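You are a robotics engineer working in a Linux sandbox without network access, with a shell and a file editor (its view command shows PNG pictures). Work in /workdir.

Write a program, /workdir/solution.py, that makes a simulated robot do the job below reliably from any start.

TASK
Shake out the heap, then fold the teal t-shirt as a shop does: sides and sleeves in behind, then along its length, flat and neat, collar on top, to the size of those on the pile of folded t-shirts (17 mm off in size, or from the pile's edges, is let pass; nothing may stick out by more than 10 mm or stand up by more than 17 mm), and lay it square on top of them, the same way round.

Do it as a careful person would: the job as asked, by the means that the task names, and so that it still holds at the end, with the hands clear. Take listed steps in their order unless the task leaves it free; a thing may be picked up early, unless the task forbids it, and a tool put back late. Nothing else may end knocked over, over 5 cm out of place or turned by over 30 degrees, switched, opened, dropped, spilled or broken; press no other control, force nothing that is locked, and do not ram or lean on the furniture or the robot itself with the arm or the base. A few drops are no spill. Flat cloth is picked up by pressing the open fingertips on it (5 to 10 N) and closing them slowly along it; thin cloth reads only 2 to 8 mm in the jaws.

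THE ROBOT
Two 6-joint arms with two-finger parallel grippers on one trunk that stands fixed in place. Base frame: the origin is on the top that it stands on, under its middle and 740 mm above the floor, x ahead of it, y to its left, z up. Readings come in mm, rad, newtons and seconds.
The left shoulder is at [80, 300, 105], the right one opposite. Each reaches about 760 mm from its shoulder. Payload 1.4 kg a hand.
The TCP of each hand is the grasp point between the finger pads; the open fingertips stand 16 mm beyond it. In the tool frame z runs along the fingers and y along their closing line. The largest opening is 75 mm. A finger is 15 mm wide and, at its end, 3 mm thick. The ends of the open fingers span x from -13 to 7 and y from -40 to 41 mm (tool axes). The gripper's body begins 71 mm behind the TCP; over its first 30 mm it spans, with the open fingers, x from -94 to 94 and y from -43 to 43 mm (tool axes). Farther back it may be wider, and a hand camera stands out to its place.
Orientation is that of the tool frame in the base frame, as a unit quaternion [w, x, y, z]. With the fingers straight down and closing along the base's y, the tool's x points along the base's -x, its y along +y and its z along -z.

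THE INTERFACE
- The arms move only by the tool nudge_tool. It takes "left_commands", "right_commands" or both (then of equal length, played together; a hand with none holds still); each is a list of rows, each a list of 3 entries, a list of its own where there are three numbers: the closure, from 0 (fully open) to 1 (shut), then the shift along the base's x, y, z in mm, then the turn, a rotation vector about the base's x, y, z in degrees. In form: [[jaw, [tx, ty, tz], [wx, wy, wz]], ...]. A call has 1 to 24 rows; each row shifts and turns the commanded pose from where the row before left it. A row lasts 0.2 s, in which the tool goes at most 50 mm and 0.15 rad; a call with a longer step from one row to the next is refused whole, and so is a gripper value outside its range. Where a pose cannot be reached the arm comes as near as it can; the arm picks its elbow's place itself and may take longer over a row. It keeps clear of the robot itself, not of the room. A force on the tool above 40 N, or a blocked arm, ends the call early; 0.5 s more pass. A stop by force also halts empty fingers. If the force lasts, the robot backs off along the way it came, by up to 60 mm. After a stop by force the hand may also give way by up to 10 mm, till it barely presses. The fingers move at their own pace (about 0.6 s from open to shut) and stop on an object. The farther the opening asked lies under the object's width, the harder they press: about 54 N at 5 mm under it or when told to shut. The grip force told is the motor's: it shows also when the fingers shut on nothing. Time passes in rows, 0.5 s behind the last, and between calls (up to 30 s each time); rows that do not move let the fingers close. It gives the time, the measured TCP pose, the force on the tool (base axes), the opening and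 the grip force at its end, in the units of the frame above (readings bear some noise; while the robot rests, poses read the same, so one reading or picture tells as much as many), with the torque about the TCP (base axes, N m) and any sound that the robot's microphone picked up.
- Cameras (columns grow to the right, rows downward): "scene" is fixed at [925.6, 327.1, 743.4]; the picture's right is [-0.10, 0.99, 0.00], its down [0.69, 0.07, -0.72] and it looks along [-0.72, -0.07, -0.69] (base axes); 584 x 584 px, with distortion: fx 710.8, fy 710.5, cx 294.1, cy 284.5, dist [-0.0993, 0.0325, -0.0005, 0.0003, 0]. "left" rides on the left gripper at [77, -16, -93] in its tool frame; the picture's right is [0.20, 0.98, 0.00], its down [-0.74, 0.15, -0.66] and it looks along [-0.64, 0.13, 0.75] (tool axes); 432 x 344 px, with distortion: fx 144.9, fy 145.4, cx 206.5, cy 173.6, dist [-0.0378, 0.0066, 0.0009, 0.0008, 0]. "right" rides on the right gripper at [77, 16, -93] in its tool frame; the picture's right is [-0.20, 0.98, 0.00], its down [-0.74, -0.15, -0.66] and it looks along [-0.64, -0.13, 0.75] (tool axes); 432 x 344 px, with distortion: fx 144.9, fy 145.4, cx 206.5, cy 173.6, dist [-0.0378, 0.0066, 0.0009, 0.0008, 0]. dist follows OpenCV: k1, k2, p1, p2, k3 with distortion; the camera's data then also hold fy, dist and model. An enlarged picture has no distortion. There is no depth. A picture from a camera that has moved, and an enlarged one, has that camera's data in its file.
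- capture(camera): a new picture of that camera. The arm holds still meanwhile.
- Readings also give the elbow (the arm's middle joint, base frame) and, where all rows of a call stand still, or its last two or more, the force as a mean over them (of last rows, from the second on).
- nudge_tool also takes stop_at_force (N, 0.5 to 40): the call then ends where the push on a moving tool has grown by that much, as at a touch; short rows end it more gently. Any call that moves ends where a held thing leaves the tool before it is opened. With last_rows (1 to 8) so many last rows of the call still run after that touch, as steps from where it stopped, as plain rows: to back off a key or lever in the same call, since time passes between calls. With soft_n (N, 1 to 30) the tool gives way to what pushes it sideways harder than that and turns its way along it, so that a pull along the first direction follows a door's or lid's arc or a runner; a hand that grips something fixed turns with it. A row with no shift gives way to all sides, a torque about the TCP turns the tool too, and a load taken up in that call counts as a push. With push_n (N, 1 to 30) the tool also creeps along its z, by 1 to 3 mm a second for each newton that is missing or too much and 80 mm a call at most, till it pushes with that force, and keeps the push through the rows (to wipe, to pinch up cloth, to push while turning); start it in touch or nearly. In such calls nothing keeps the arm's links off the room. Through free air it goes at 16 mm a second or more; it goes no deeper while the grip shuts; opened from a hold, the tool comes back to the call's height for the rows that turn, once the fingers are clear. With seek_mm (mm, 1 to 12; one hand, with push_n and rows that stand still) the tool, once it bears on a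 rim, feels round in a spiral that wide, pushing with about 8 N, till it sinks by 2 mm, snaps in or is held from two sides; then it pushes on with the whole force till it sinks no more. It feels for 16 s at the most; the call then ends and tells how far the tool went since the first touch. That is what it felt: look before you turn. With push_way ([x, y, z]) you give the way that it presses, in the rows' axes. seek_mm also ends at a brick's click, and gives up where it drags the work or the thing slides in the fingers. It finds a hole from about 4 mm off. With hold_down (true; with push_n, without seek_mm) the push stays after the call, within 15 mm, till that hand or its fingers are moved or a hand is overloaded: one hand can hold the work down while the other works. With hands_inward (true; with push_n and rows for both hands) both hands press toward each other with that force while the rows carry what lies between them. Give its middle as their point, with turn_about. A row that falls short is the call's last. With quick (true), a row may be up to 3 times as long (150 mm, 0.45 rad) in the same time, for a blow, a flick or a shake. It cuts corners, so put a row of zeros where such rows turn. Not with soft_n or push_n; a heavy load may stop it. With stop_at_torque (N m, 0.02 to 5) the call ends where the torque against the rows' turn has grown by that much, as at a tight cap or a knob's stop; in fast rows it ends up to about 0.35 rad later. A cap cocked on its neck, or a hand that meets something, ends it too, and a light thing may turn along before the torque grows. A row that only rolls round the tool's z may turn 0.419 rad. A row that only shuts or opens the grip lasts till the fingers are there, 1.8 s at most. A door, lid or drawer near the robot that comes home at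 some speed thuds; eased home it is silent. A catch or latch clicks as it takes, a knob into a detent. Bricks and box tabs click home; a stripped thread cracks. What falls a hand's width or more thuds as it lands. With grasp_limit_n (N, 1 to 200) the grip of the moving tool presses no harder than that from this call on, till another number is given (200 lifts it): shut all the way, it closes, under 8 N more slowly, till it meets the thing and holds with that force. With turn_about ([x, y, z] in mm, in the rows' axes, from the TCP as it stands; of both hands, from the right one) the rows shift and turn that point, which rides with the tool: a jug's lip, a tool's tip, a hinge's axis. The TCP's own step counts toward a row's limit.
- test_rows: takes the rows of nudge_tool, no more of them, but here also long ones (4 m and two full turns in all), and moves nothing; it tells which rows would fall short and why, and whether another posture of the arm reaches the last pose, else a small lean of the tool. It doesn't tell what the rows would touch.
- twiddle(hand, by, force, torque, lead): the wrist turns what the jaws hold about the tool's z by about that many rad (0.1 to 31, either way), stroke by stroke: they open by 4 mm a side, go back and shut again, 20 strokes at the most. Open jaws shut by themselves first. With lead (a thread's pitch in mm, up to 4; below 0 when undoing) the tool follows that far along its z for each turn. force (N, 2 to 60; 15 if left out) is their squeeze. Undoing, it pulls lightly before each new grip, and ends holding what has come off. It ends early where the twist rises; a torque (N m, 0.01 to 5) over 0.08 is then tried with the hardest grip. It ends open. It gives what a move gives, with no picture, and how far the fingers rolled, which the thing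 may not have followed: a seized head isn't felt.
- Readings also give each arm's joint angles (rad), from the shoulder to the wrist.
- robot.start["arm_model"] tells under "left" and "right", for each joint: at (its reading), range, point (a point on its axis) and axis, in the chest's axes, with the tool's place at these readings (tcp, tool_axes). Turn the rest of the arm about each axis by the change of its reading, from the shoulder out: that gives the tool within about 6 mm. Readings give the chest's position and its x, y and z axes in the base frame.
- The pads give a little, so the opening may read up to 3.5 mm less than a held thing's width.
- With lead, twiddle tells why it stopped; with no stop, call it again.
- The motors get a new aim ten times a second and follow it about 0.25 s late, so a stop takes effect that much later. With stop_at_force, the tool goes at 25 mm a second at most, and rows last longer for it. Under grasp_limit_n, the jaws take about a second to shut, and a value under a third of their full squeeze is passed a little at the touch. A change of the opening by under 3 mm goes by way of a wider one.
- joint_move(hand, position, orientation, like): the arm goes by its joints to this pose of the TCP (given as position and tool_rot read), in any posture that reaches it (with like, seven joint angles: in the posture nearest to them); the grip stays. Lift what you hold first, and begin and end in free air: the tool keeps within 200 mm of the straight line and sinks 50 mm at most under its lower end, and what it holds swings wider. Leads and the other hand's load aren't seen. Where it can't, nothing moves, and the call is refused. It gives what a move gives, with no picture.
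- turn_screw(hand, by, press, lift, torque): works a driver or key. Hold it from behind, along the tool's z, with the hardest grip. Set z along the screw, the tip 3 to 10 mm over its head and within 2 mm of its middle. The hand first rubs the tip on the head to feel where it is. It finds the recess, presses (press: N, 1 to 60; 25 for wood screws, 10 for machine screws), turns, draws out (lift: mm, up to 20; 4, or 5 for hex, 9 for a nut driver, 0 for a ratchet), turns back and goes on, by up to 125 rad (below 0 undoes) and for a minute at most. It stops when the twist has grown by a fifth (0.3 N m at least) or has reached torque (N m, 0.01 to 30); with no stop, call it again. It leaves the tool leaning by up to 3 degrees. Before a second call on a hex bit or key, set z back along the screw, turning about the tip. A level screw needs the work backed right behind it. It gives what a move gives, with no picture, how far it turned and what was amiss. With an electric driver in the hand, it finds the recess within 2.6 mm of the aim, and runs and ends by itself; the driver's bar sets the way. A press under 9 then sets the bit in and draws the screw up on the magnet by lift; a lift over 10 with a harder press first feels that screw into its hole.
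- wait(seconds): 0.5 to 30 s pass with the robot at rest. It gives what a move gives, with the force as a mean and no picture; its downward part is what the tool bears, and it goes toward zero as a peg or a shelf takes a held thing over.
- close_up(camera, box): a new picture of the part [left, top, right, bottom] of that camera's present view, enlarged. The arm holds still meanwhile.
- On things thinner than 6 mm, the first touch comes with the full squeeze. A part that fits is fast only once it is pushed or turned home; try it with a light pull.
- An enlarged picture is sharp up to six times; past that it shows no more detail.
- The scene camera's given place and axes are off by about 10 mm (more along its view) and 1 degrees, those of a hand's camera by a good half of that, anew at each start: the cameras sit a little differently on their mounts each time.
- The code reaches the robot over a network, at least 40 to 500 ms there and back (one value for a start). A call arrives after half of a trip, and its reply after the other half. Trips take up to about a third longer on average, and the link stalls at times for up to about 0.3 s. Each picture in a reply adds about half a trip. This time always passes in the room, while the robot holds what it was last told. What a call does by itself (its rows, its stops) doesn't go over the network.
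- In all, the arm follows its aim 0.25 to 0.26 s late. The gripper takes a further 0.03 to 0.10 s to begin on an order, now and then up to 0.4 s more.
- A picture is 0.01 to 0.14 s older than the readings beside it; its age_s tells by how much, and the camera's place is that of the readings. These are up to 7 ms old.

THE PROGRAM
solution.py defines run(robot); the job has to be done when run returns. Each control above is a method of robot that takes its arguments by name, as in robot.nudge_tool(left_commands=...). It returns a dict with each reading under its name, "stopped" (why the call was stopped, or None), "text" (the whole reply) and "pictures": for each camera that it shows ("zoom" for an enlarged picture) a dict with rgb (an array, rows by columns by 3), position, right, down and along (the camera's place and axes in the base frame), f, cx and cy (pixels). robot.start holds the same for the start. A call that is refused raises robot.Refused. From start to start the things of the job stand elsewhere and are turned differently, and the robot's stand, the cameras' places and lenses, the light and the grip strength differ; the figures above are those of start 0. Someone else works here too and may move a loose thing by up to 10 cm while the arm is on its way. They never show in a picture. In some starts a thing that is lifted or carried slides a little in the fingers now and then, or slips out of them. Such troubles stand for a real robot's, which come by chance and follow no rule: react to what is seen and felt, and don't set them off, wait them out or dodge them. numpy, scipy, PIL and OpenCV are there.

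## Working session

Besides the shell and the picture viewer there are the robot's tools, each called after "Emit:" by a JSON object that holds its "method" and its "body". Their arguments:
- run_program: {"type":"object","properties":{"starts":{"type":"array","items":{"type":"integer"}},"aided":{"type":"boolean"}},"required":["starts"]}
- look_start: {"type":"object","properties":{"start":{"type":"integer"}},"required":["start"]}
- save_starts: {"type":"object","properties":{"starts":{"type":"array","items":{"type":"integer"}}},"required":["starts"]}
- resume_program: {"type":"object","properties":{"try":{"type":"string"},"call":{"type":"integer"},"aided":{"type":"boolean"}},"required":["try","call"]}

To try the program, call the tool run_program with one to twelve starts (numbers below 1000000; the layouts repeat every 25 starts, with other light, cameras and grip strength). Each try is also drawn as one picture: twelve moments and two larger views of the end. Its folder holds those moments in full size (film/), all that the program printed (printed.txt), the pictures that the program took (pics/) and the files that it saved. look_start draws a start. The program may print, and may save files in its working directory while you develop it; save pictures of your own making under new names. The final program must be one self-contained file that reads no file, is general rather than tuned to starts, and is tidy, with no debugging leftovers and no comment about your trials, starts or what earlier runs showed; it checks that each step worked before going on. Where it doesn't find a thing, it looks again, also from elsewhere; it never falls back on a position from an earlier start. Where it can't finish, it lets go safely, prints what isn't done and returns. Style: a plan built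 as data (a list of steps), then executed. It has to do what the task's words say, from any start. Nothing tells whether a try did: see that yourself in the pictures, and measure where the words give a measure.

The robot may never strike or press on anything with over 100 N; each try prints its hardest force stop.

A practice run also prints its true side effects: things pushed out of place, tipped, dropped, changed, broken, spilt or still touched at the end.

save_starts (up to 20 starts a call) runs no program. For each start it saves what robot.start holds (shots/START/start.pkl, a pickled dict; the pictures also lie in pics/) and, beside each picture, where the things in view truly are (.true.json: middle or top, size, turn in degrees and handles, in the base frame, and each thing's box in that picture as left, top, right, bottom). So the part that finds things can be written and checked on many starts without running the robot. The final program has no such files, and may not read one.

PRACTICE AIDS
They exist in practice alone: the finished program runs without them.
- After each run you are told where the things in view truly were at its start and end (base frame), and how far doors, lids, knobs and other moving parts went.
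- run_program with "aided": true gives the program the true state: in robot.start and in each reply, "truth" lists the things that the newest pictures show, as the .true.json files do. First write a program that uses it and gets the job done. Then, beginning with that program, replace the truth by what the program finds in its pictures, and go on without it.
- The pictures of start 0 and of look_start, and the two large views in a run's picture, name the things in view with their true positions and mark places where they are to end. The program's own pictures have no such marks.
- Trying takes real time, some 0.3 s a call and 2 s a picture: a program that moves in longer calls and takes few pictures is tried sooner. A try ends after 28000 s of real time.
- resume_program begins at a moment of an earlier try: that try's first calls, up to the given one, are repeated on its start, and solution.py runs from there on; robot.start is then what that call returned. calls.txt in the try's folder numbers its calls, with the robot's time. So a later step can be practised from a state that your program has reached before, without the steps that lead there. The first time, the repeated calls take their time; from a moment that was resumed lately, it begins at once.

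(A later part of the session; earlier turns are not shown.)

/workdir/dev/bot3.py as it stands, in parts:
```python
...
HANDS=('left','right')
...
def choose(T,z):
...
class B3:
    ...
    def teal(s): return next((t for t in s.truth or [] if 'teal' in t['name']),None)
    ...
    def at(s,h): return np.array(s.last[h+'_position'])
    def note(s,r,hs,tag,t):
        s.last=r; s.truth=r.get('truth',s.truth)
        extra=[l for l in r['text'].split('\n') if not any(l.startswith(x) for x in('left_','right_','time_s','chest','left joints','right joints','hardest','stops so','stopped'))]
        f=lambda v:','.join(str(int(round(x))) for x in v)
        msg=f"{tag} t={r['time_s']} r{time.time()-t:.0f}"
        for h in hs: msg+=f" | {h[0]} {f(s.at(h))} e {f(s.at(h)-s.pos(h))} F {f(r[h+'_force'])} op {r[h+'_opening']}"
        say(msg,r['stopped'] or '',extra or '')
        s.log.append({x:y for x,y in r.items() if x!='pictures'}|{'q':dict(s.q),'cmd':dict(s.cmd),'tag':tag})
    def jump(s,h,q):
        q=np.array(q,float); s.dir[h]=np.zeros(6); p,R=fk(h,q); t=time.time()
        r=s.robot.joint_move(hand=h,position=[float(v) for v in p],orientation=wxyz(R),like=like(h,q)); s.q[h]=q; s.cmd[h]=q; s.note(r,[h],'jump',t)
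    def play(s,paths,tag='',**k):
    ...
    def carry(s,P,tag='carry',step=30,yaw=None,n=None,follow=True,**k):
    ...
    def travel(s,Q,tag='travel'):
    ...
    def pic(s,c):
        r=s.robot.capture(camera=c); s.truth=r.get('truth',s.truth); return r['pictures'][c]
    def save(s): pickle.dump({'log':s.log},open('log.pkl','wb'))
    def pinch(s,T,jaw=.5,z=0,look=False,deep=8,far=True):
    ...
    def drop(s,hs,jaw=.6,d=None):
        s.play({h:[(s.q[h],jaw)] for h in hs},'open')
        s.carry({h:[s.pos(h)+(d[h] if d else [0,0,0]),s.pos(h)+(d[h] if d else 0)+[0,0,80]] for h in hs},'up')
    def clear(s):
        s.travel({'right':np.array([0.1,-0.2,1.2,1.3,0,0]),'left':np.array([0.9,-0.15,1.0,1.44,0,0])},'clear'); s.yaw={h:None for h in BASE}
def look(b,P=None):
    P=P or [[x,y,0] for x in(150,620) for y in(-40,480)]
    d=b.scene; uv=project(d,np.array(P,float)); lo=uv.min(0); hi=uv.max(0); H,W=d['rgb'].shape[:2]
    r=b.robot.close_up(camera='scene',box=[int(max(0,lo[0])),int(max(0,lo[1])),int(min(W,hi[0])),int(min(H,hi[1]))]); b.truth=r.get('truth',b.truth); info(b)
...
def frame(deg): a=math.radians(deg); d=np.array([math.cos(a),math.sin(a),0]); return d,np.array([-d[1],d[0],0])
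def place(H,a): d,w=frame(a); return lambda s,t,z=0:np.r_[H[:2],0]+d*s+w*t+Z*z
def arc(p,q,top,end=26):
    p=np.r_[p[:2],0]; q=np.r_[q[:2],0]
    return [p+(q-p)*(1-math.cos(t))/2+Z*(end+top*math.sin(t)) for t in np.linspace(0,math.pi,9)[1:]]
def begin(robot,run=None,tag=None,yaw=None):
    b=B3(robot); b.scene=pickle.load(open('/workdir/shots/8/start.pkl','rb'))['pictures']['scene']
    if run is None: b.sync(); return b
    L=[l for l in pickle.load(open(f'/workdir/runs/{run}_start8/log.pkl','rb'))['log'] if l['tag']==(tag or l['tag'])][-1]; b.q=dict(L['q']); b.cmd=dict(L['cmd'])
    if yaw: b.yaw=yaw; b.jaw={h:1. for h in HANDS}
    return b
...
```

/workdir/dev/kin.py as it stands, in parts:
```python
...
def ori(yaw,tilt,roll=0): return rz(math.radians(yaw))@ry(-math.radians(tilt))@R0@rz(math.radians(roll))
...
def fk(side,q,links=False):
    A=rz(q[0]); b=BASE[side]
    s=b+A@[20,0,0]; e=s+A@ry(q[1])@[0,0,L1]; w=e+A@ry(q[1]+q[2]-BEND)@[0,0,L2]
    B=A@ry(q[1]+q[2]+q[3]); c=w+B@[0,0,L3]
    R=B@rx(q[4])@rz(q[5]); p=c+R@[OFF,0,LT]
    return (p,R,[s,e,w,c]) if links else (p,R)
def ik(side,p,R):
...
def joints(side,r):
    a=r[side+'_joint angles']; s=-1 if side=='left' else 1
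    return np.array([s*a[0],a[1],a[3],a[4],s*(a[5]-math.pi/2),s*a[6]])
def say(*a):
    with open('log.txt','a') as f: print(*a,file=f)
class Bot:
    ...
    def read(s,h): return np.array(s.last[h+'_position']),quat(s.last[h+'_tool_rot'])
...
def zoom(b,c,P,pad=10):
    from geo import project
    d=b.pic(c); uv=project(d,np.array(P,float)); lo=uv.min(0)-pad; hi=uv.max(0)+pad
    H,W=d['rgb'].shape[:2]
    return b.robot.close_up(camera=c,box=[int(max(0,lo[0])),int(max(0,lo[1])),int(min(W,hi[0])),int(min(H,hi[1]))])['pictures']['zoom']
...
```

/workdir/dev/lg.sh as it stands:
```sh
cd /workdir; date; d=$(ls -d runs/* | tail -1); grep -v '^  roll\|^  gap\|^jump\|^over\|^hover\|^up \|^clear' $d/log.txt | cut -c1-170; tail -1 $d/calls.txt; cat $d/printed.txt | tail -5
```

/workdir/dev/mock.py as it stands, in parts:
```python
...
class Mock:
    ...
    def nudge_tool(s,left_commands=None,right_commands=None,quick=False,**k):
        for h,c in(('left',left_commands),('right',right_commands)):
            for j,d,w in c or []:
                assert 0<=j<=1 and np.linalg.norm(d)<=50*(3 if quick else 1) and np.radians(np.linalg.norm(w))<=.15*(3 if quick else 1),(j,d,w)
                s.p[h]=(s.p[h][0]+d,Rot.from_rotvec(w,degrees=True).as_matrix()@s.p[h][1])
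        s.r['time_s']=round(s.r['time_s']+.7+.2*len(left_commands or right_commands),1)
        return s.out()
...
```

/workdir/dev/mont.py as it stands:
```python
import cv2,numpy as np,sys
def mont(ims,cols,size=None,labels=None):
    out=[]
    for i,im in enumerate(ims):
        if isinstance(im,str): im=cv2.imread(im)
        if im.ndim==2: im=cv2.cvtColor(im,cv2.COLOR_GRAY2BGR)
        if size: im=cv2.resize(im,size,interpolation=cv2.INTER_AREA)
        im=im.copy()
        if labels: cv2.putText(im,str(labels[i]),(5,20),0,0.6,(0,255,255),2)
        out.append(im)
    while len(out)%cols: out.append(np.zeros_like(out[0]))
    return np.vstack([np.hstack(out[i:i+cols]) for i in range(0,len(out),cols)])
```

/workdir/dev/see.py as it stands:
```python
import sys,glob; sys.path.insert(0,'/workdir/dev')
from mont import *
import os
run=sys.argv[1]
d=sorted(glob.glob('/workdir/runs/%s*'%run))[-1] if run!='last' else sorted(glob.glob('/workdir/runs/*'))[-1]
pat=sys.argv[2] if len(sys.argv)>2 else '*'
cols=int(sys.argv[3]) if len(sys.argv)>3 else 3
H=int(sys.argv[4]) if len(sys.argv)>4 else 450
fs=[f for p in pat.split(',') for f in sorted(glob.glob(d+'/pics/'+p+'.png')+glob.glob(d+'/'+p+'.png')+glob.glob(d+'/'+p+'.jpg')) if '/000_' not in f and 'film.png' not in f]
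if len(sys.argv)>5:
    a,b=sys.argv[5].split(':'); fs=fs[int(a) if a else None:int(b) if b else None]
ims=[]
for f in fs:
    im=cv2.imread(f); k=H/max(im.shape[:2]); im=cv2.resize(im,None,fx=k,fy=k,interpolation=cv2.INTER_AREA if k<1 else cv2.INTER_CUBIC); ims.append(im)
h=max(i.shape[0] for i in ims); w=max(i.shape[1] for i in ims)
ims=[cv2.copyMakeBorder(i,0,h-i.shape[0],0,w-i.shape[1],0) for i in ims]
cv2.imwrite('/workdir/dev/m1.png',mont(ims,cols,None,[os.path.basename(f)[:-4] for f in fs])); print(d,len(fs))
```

View /workdir/dev/m1.png

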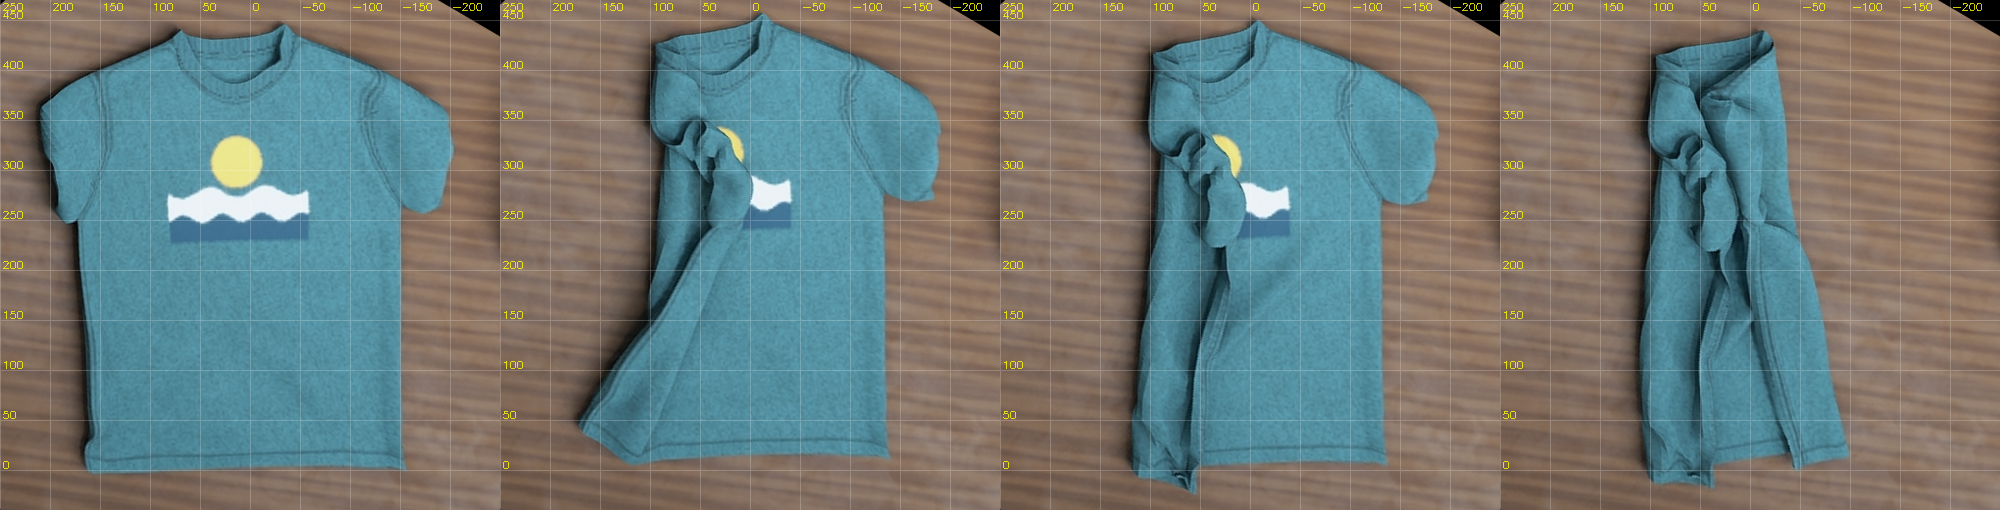

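```bash
cd /workdir; cat > solution.py <<'E'
import sys,os; sys.path.insert(0,'/workdir/dev')
from bot3 import *
def run(robot):
    v=int(os.path.basename(os.getcwd())[:3])%2 if 'mock' not in os.getcwd() else int(os.environ.get('V',0))
    b=begin(robot); say('variant',v,time.ctime())
    H=np.array([287,303.5]); a=-38.6; at=place(H,a)
    def pair(P,crease,slack,top,end,yaw,jaw):
        if not b.pinch({h:(at(*P[h])[:2],yaw) for h in P},jaw=jaw): raise SystemExit
        for h in P:
            s,t=P[h]; sg=np.sign(t); e=sg*(2*crease-abs(t)+slack)
            b.carry({h:arc(at(s,t),at(s,e),top,end)},'fold',step=14); b.drop([h],jaw=.55)
            if h=='left': b.travel({'left':np.array([0.9,-0.15,1.0,1.44,0,0])},'clear')
        b.clear(); look(b,BOX)
    hem=lambda:pair({'left':(14,133),'right':(14,-133)},86,6,18,26,a,.68)
    sleeves=lambda:pair({'left':(335,163),'right':(330,-182)},94,20,28,32,None,.68)
    for f in ([hem,sleeves] if v else [sleeves,hem]): f()
    b.save(); say(time.ctime())
E
V=0 python dev/mock.py 028 40 | tr '\n' ';' | cut -c1-1500; V=1 python dev/mock.py 028
```

```text
down t=219.6 r0 | l 650,218,18 e 0,-3,13 F 0,0,-1 op 3.0 | r;close t=220.5 r0 | l 650,218,18 e 0,-3,13 F 0,0,-1 op 3.0 | ;  roll left 0 -11;fold t=223.6 r0 | l 576,125,22 e -1,-5,-10 F 0,0,-1 op 3.0  ;open t=224.5 r0 | l 576,125,22 e -1,-5,-10 F 0,0,-1 op 3.0  ;  roll left -11 -11;up t=225.8 r0 | l 578,131,114 e 1,2,2 F 0,0,-1 op 3.0  [''];  gap 88;clear t=230.5 r0 | l 224,515,378 e -8,-2,-4 F 0,0,-1 op 3.0 ;  roll right 0 4;fold t=234.2 r0 | r 526,82,21 e -3,5,-11 F 1,0,2 op 3.0  ['';open t=235.1 r0 | r 526,82,21 e -3,5,-11 F 1,0,2 op 3.0  ['';  roll right 4 4;up t=236.6 r0 | r 532,77,116 e 3,-1,4 F 1,0,2 op 3.0  [''];  gap 348;clear t=239.7 r0 | l 238,519,388 e 6,2,7 F 0,0,-1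 op 3.0 | r;    [[[387,422,9],[187,185,2],[441,-34,1],[636,221,1]],[617,;  gap 64;  stance {'left': array([-39.,  42.]), 'right': array([21., ;  gap 116;over t=244.4 r0 | l 383,395,79 e 2,-4,-6 F 0,0,-1 op 3.0 | r;hover t=245.7 r0 | l 379,400,55 e -2,2,-8 F 0,0,-1 op 3.0 | ;down t=247.8 r0 | l 381,397,18 e 0,-2,7 F 0,0,-1 op 3.0 | r ;close t=248.7 r0 | l 381,397,18 e 0,-2,7 F 0,0,-1 op 3.0 | r;  roll left 56 45;fold t=252.0 r0 | l 320,325,20 e -6,-5,-6 F 0,0,-1 op 3.0  [;open t=252.9 r0 | l 320,325,20 e -6,-5,-6 F 0,0,-1 op 3.0  [;  roll left 45 45;up t=254.2 r0 | l 328,333,114 e 2,3,8 F 0,0,-1 op 3.0  [''];  gap 50;clear t=257.7 r0 | l 228,511,388 e -4,-6,6 F 0,0,-1 op 3.0  ;  roll right 51 48;fold t=260.4 r0 | r 276,264,27 e 6,5,1 F 1,0,2 op 3.0  [''];open t=261.3 r0 | r 276,264,27 e 6,5,1 F 1,0,2 op 
Tue Dec 22 08:04:34 2026
mock ok
```

Emit:
{"method": "resume_program", "body": {"try": "028_start8", "call": 99, "aided": true}}

```text
start 8: the program ran to its end; ended at 232 s after 10 calls; force stops 0; side effects: tee is still touched; picture: runs/037_start8/film.png
truly, at the start (base frame, mm): teal t-shirt middle [490.0, 146.0, 32.0], its own corners (two of the hem, then the upper outer ends) [[430.0, 198.0, 1.0], [488.0, 154.0, 1.0], [455.0, 42.0, 1.0], [505.0, 239.0, 1.0]], the middle of its top edge [533.0, 71.0, 5.0], 20% lying open; folded orange t-shirt middle [278.0, -161.0, 31.0], turned 44.0 degrees; folded blue t-shirt middle [270.0, -155.0, 10.0], turned 42.0 degrees; lid middle [212.0, 622.0, 126.0], turned 45.0 degrees; pickle crock middle [212.0, 622.0, 61.0], turned 45.0 degrees; stone mortar middle [99.0, 523.0, 45.0], turned 45.0 degrees
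truly, at the end (base frame, mm): teal t-shirt middle [462.0, 163.0, 4.0], its own corners (two of the hem, then the upper outer ends) [[387.0, 416.0, 4.0], [202.0, 202.0, 2.0], [438.0, -33.0, 1.0], [636.0, 221.0, 1.0]], the middle of its top edge [616.0, 39.0, 2.0], 92% lying open; pickle crock middle [212.0, 622.0, 61.0], turned 45.0 degrees; lid middle [212.0, 622.0, 126.0], turned 45.0 degrees; stone mortar middle [99.0, 523.0, 45.0], turned 45.0 degrees; folded blue t-shirt middle [270.0, -155.0, 10.0], turned 42.0 degrees; folded orange t-shirt middle [278.0, -161.0, 31.0], turned 44.0 degrees; long maroon tray middle [304.0, 318.0, -353.0], turned 45.0 degrees
```

Emit:
{"method": "resume_program", "body": {"try": "028_start8", "call": 99, "aided": true}}

```text
start 8: the program ran to its end; ended at 275 s after 28 calls; force stops 0; side effects: tee is still touched; picture: runs/038_start8/film.png
truly, at the start (base frame, mm): teal t-shirt middle [490.0, 146.0, 32.0], its own corners (two of the hem, then the upper outer ends) [[430.0, 198.0, 1.0], [488.0, 154.0, 1.0], [455.0, 42.0, 1.0], [505.0, 239.0, 1.0]], the middle of its top edge [533.0, 71.0, 5.0], 20% lying open; folded orange t-shirt middle [278.0, -161.0, 31.0], turned 44.0 degrees; folded blue t-shirt middle [270.0, -155.0, 10.0], turned 42.0 degrees; lid middle [212.0, 622.0, 126.0], turned 45.0 degrees; pickle crock middle [212.0, 622.0, 61.0], turned 45.0 degrees; stone mortar middle [99.0, 523.0, 45.0], turned 45.0 degrees
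truly, at the end (base frame, mm): teal t-shirt middle [397.0, -263.0, 65.0], its own corners (two of the hem, then the upper outer ends) [[302.0, -330.0, 50.0], [358.0, -294.0, 325.0], [369.0, -349.0, -13.0], [511.0, -193.0, -4.0]], the middle of its top edge [410.0, -269.0, -105.0], 16% lying open; lid middle [212.0, 622.0, 126.0], turned 45.0 degrees; folded orange t-shirt middle [278.0, -161.0, 31.0], turned 44.0 degrees; pickle crock middle [212.0, 622.0, 61.0], turned 45.0 degrees; stone mortar middle [99.0, 523.0, 45.0], turned 45.0 degrees; folded blue t-shirt middle [270.0, -155.0, 10.0], turned 42.0 degrees
```

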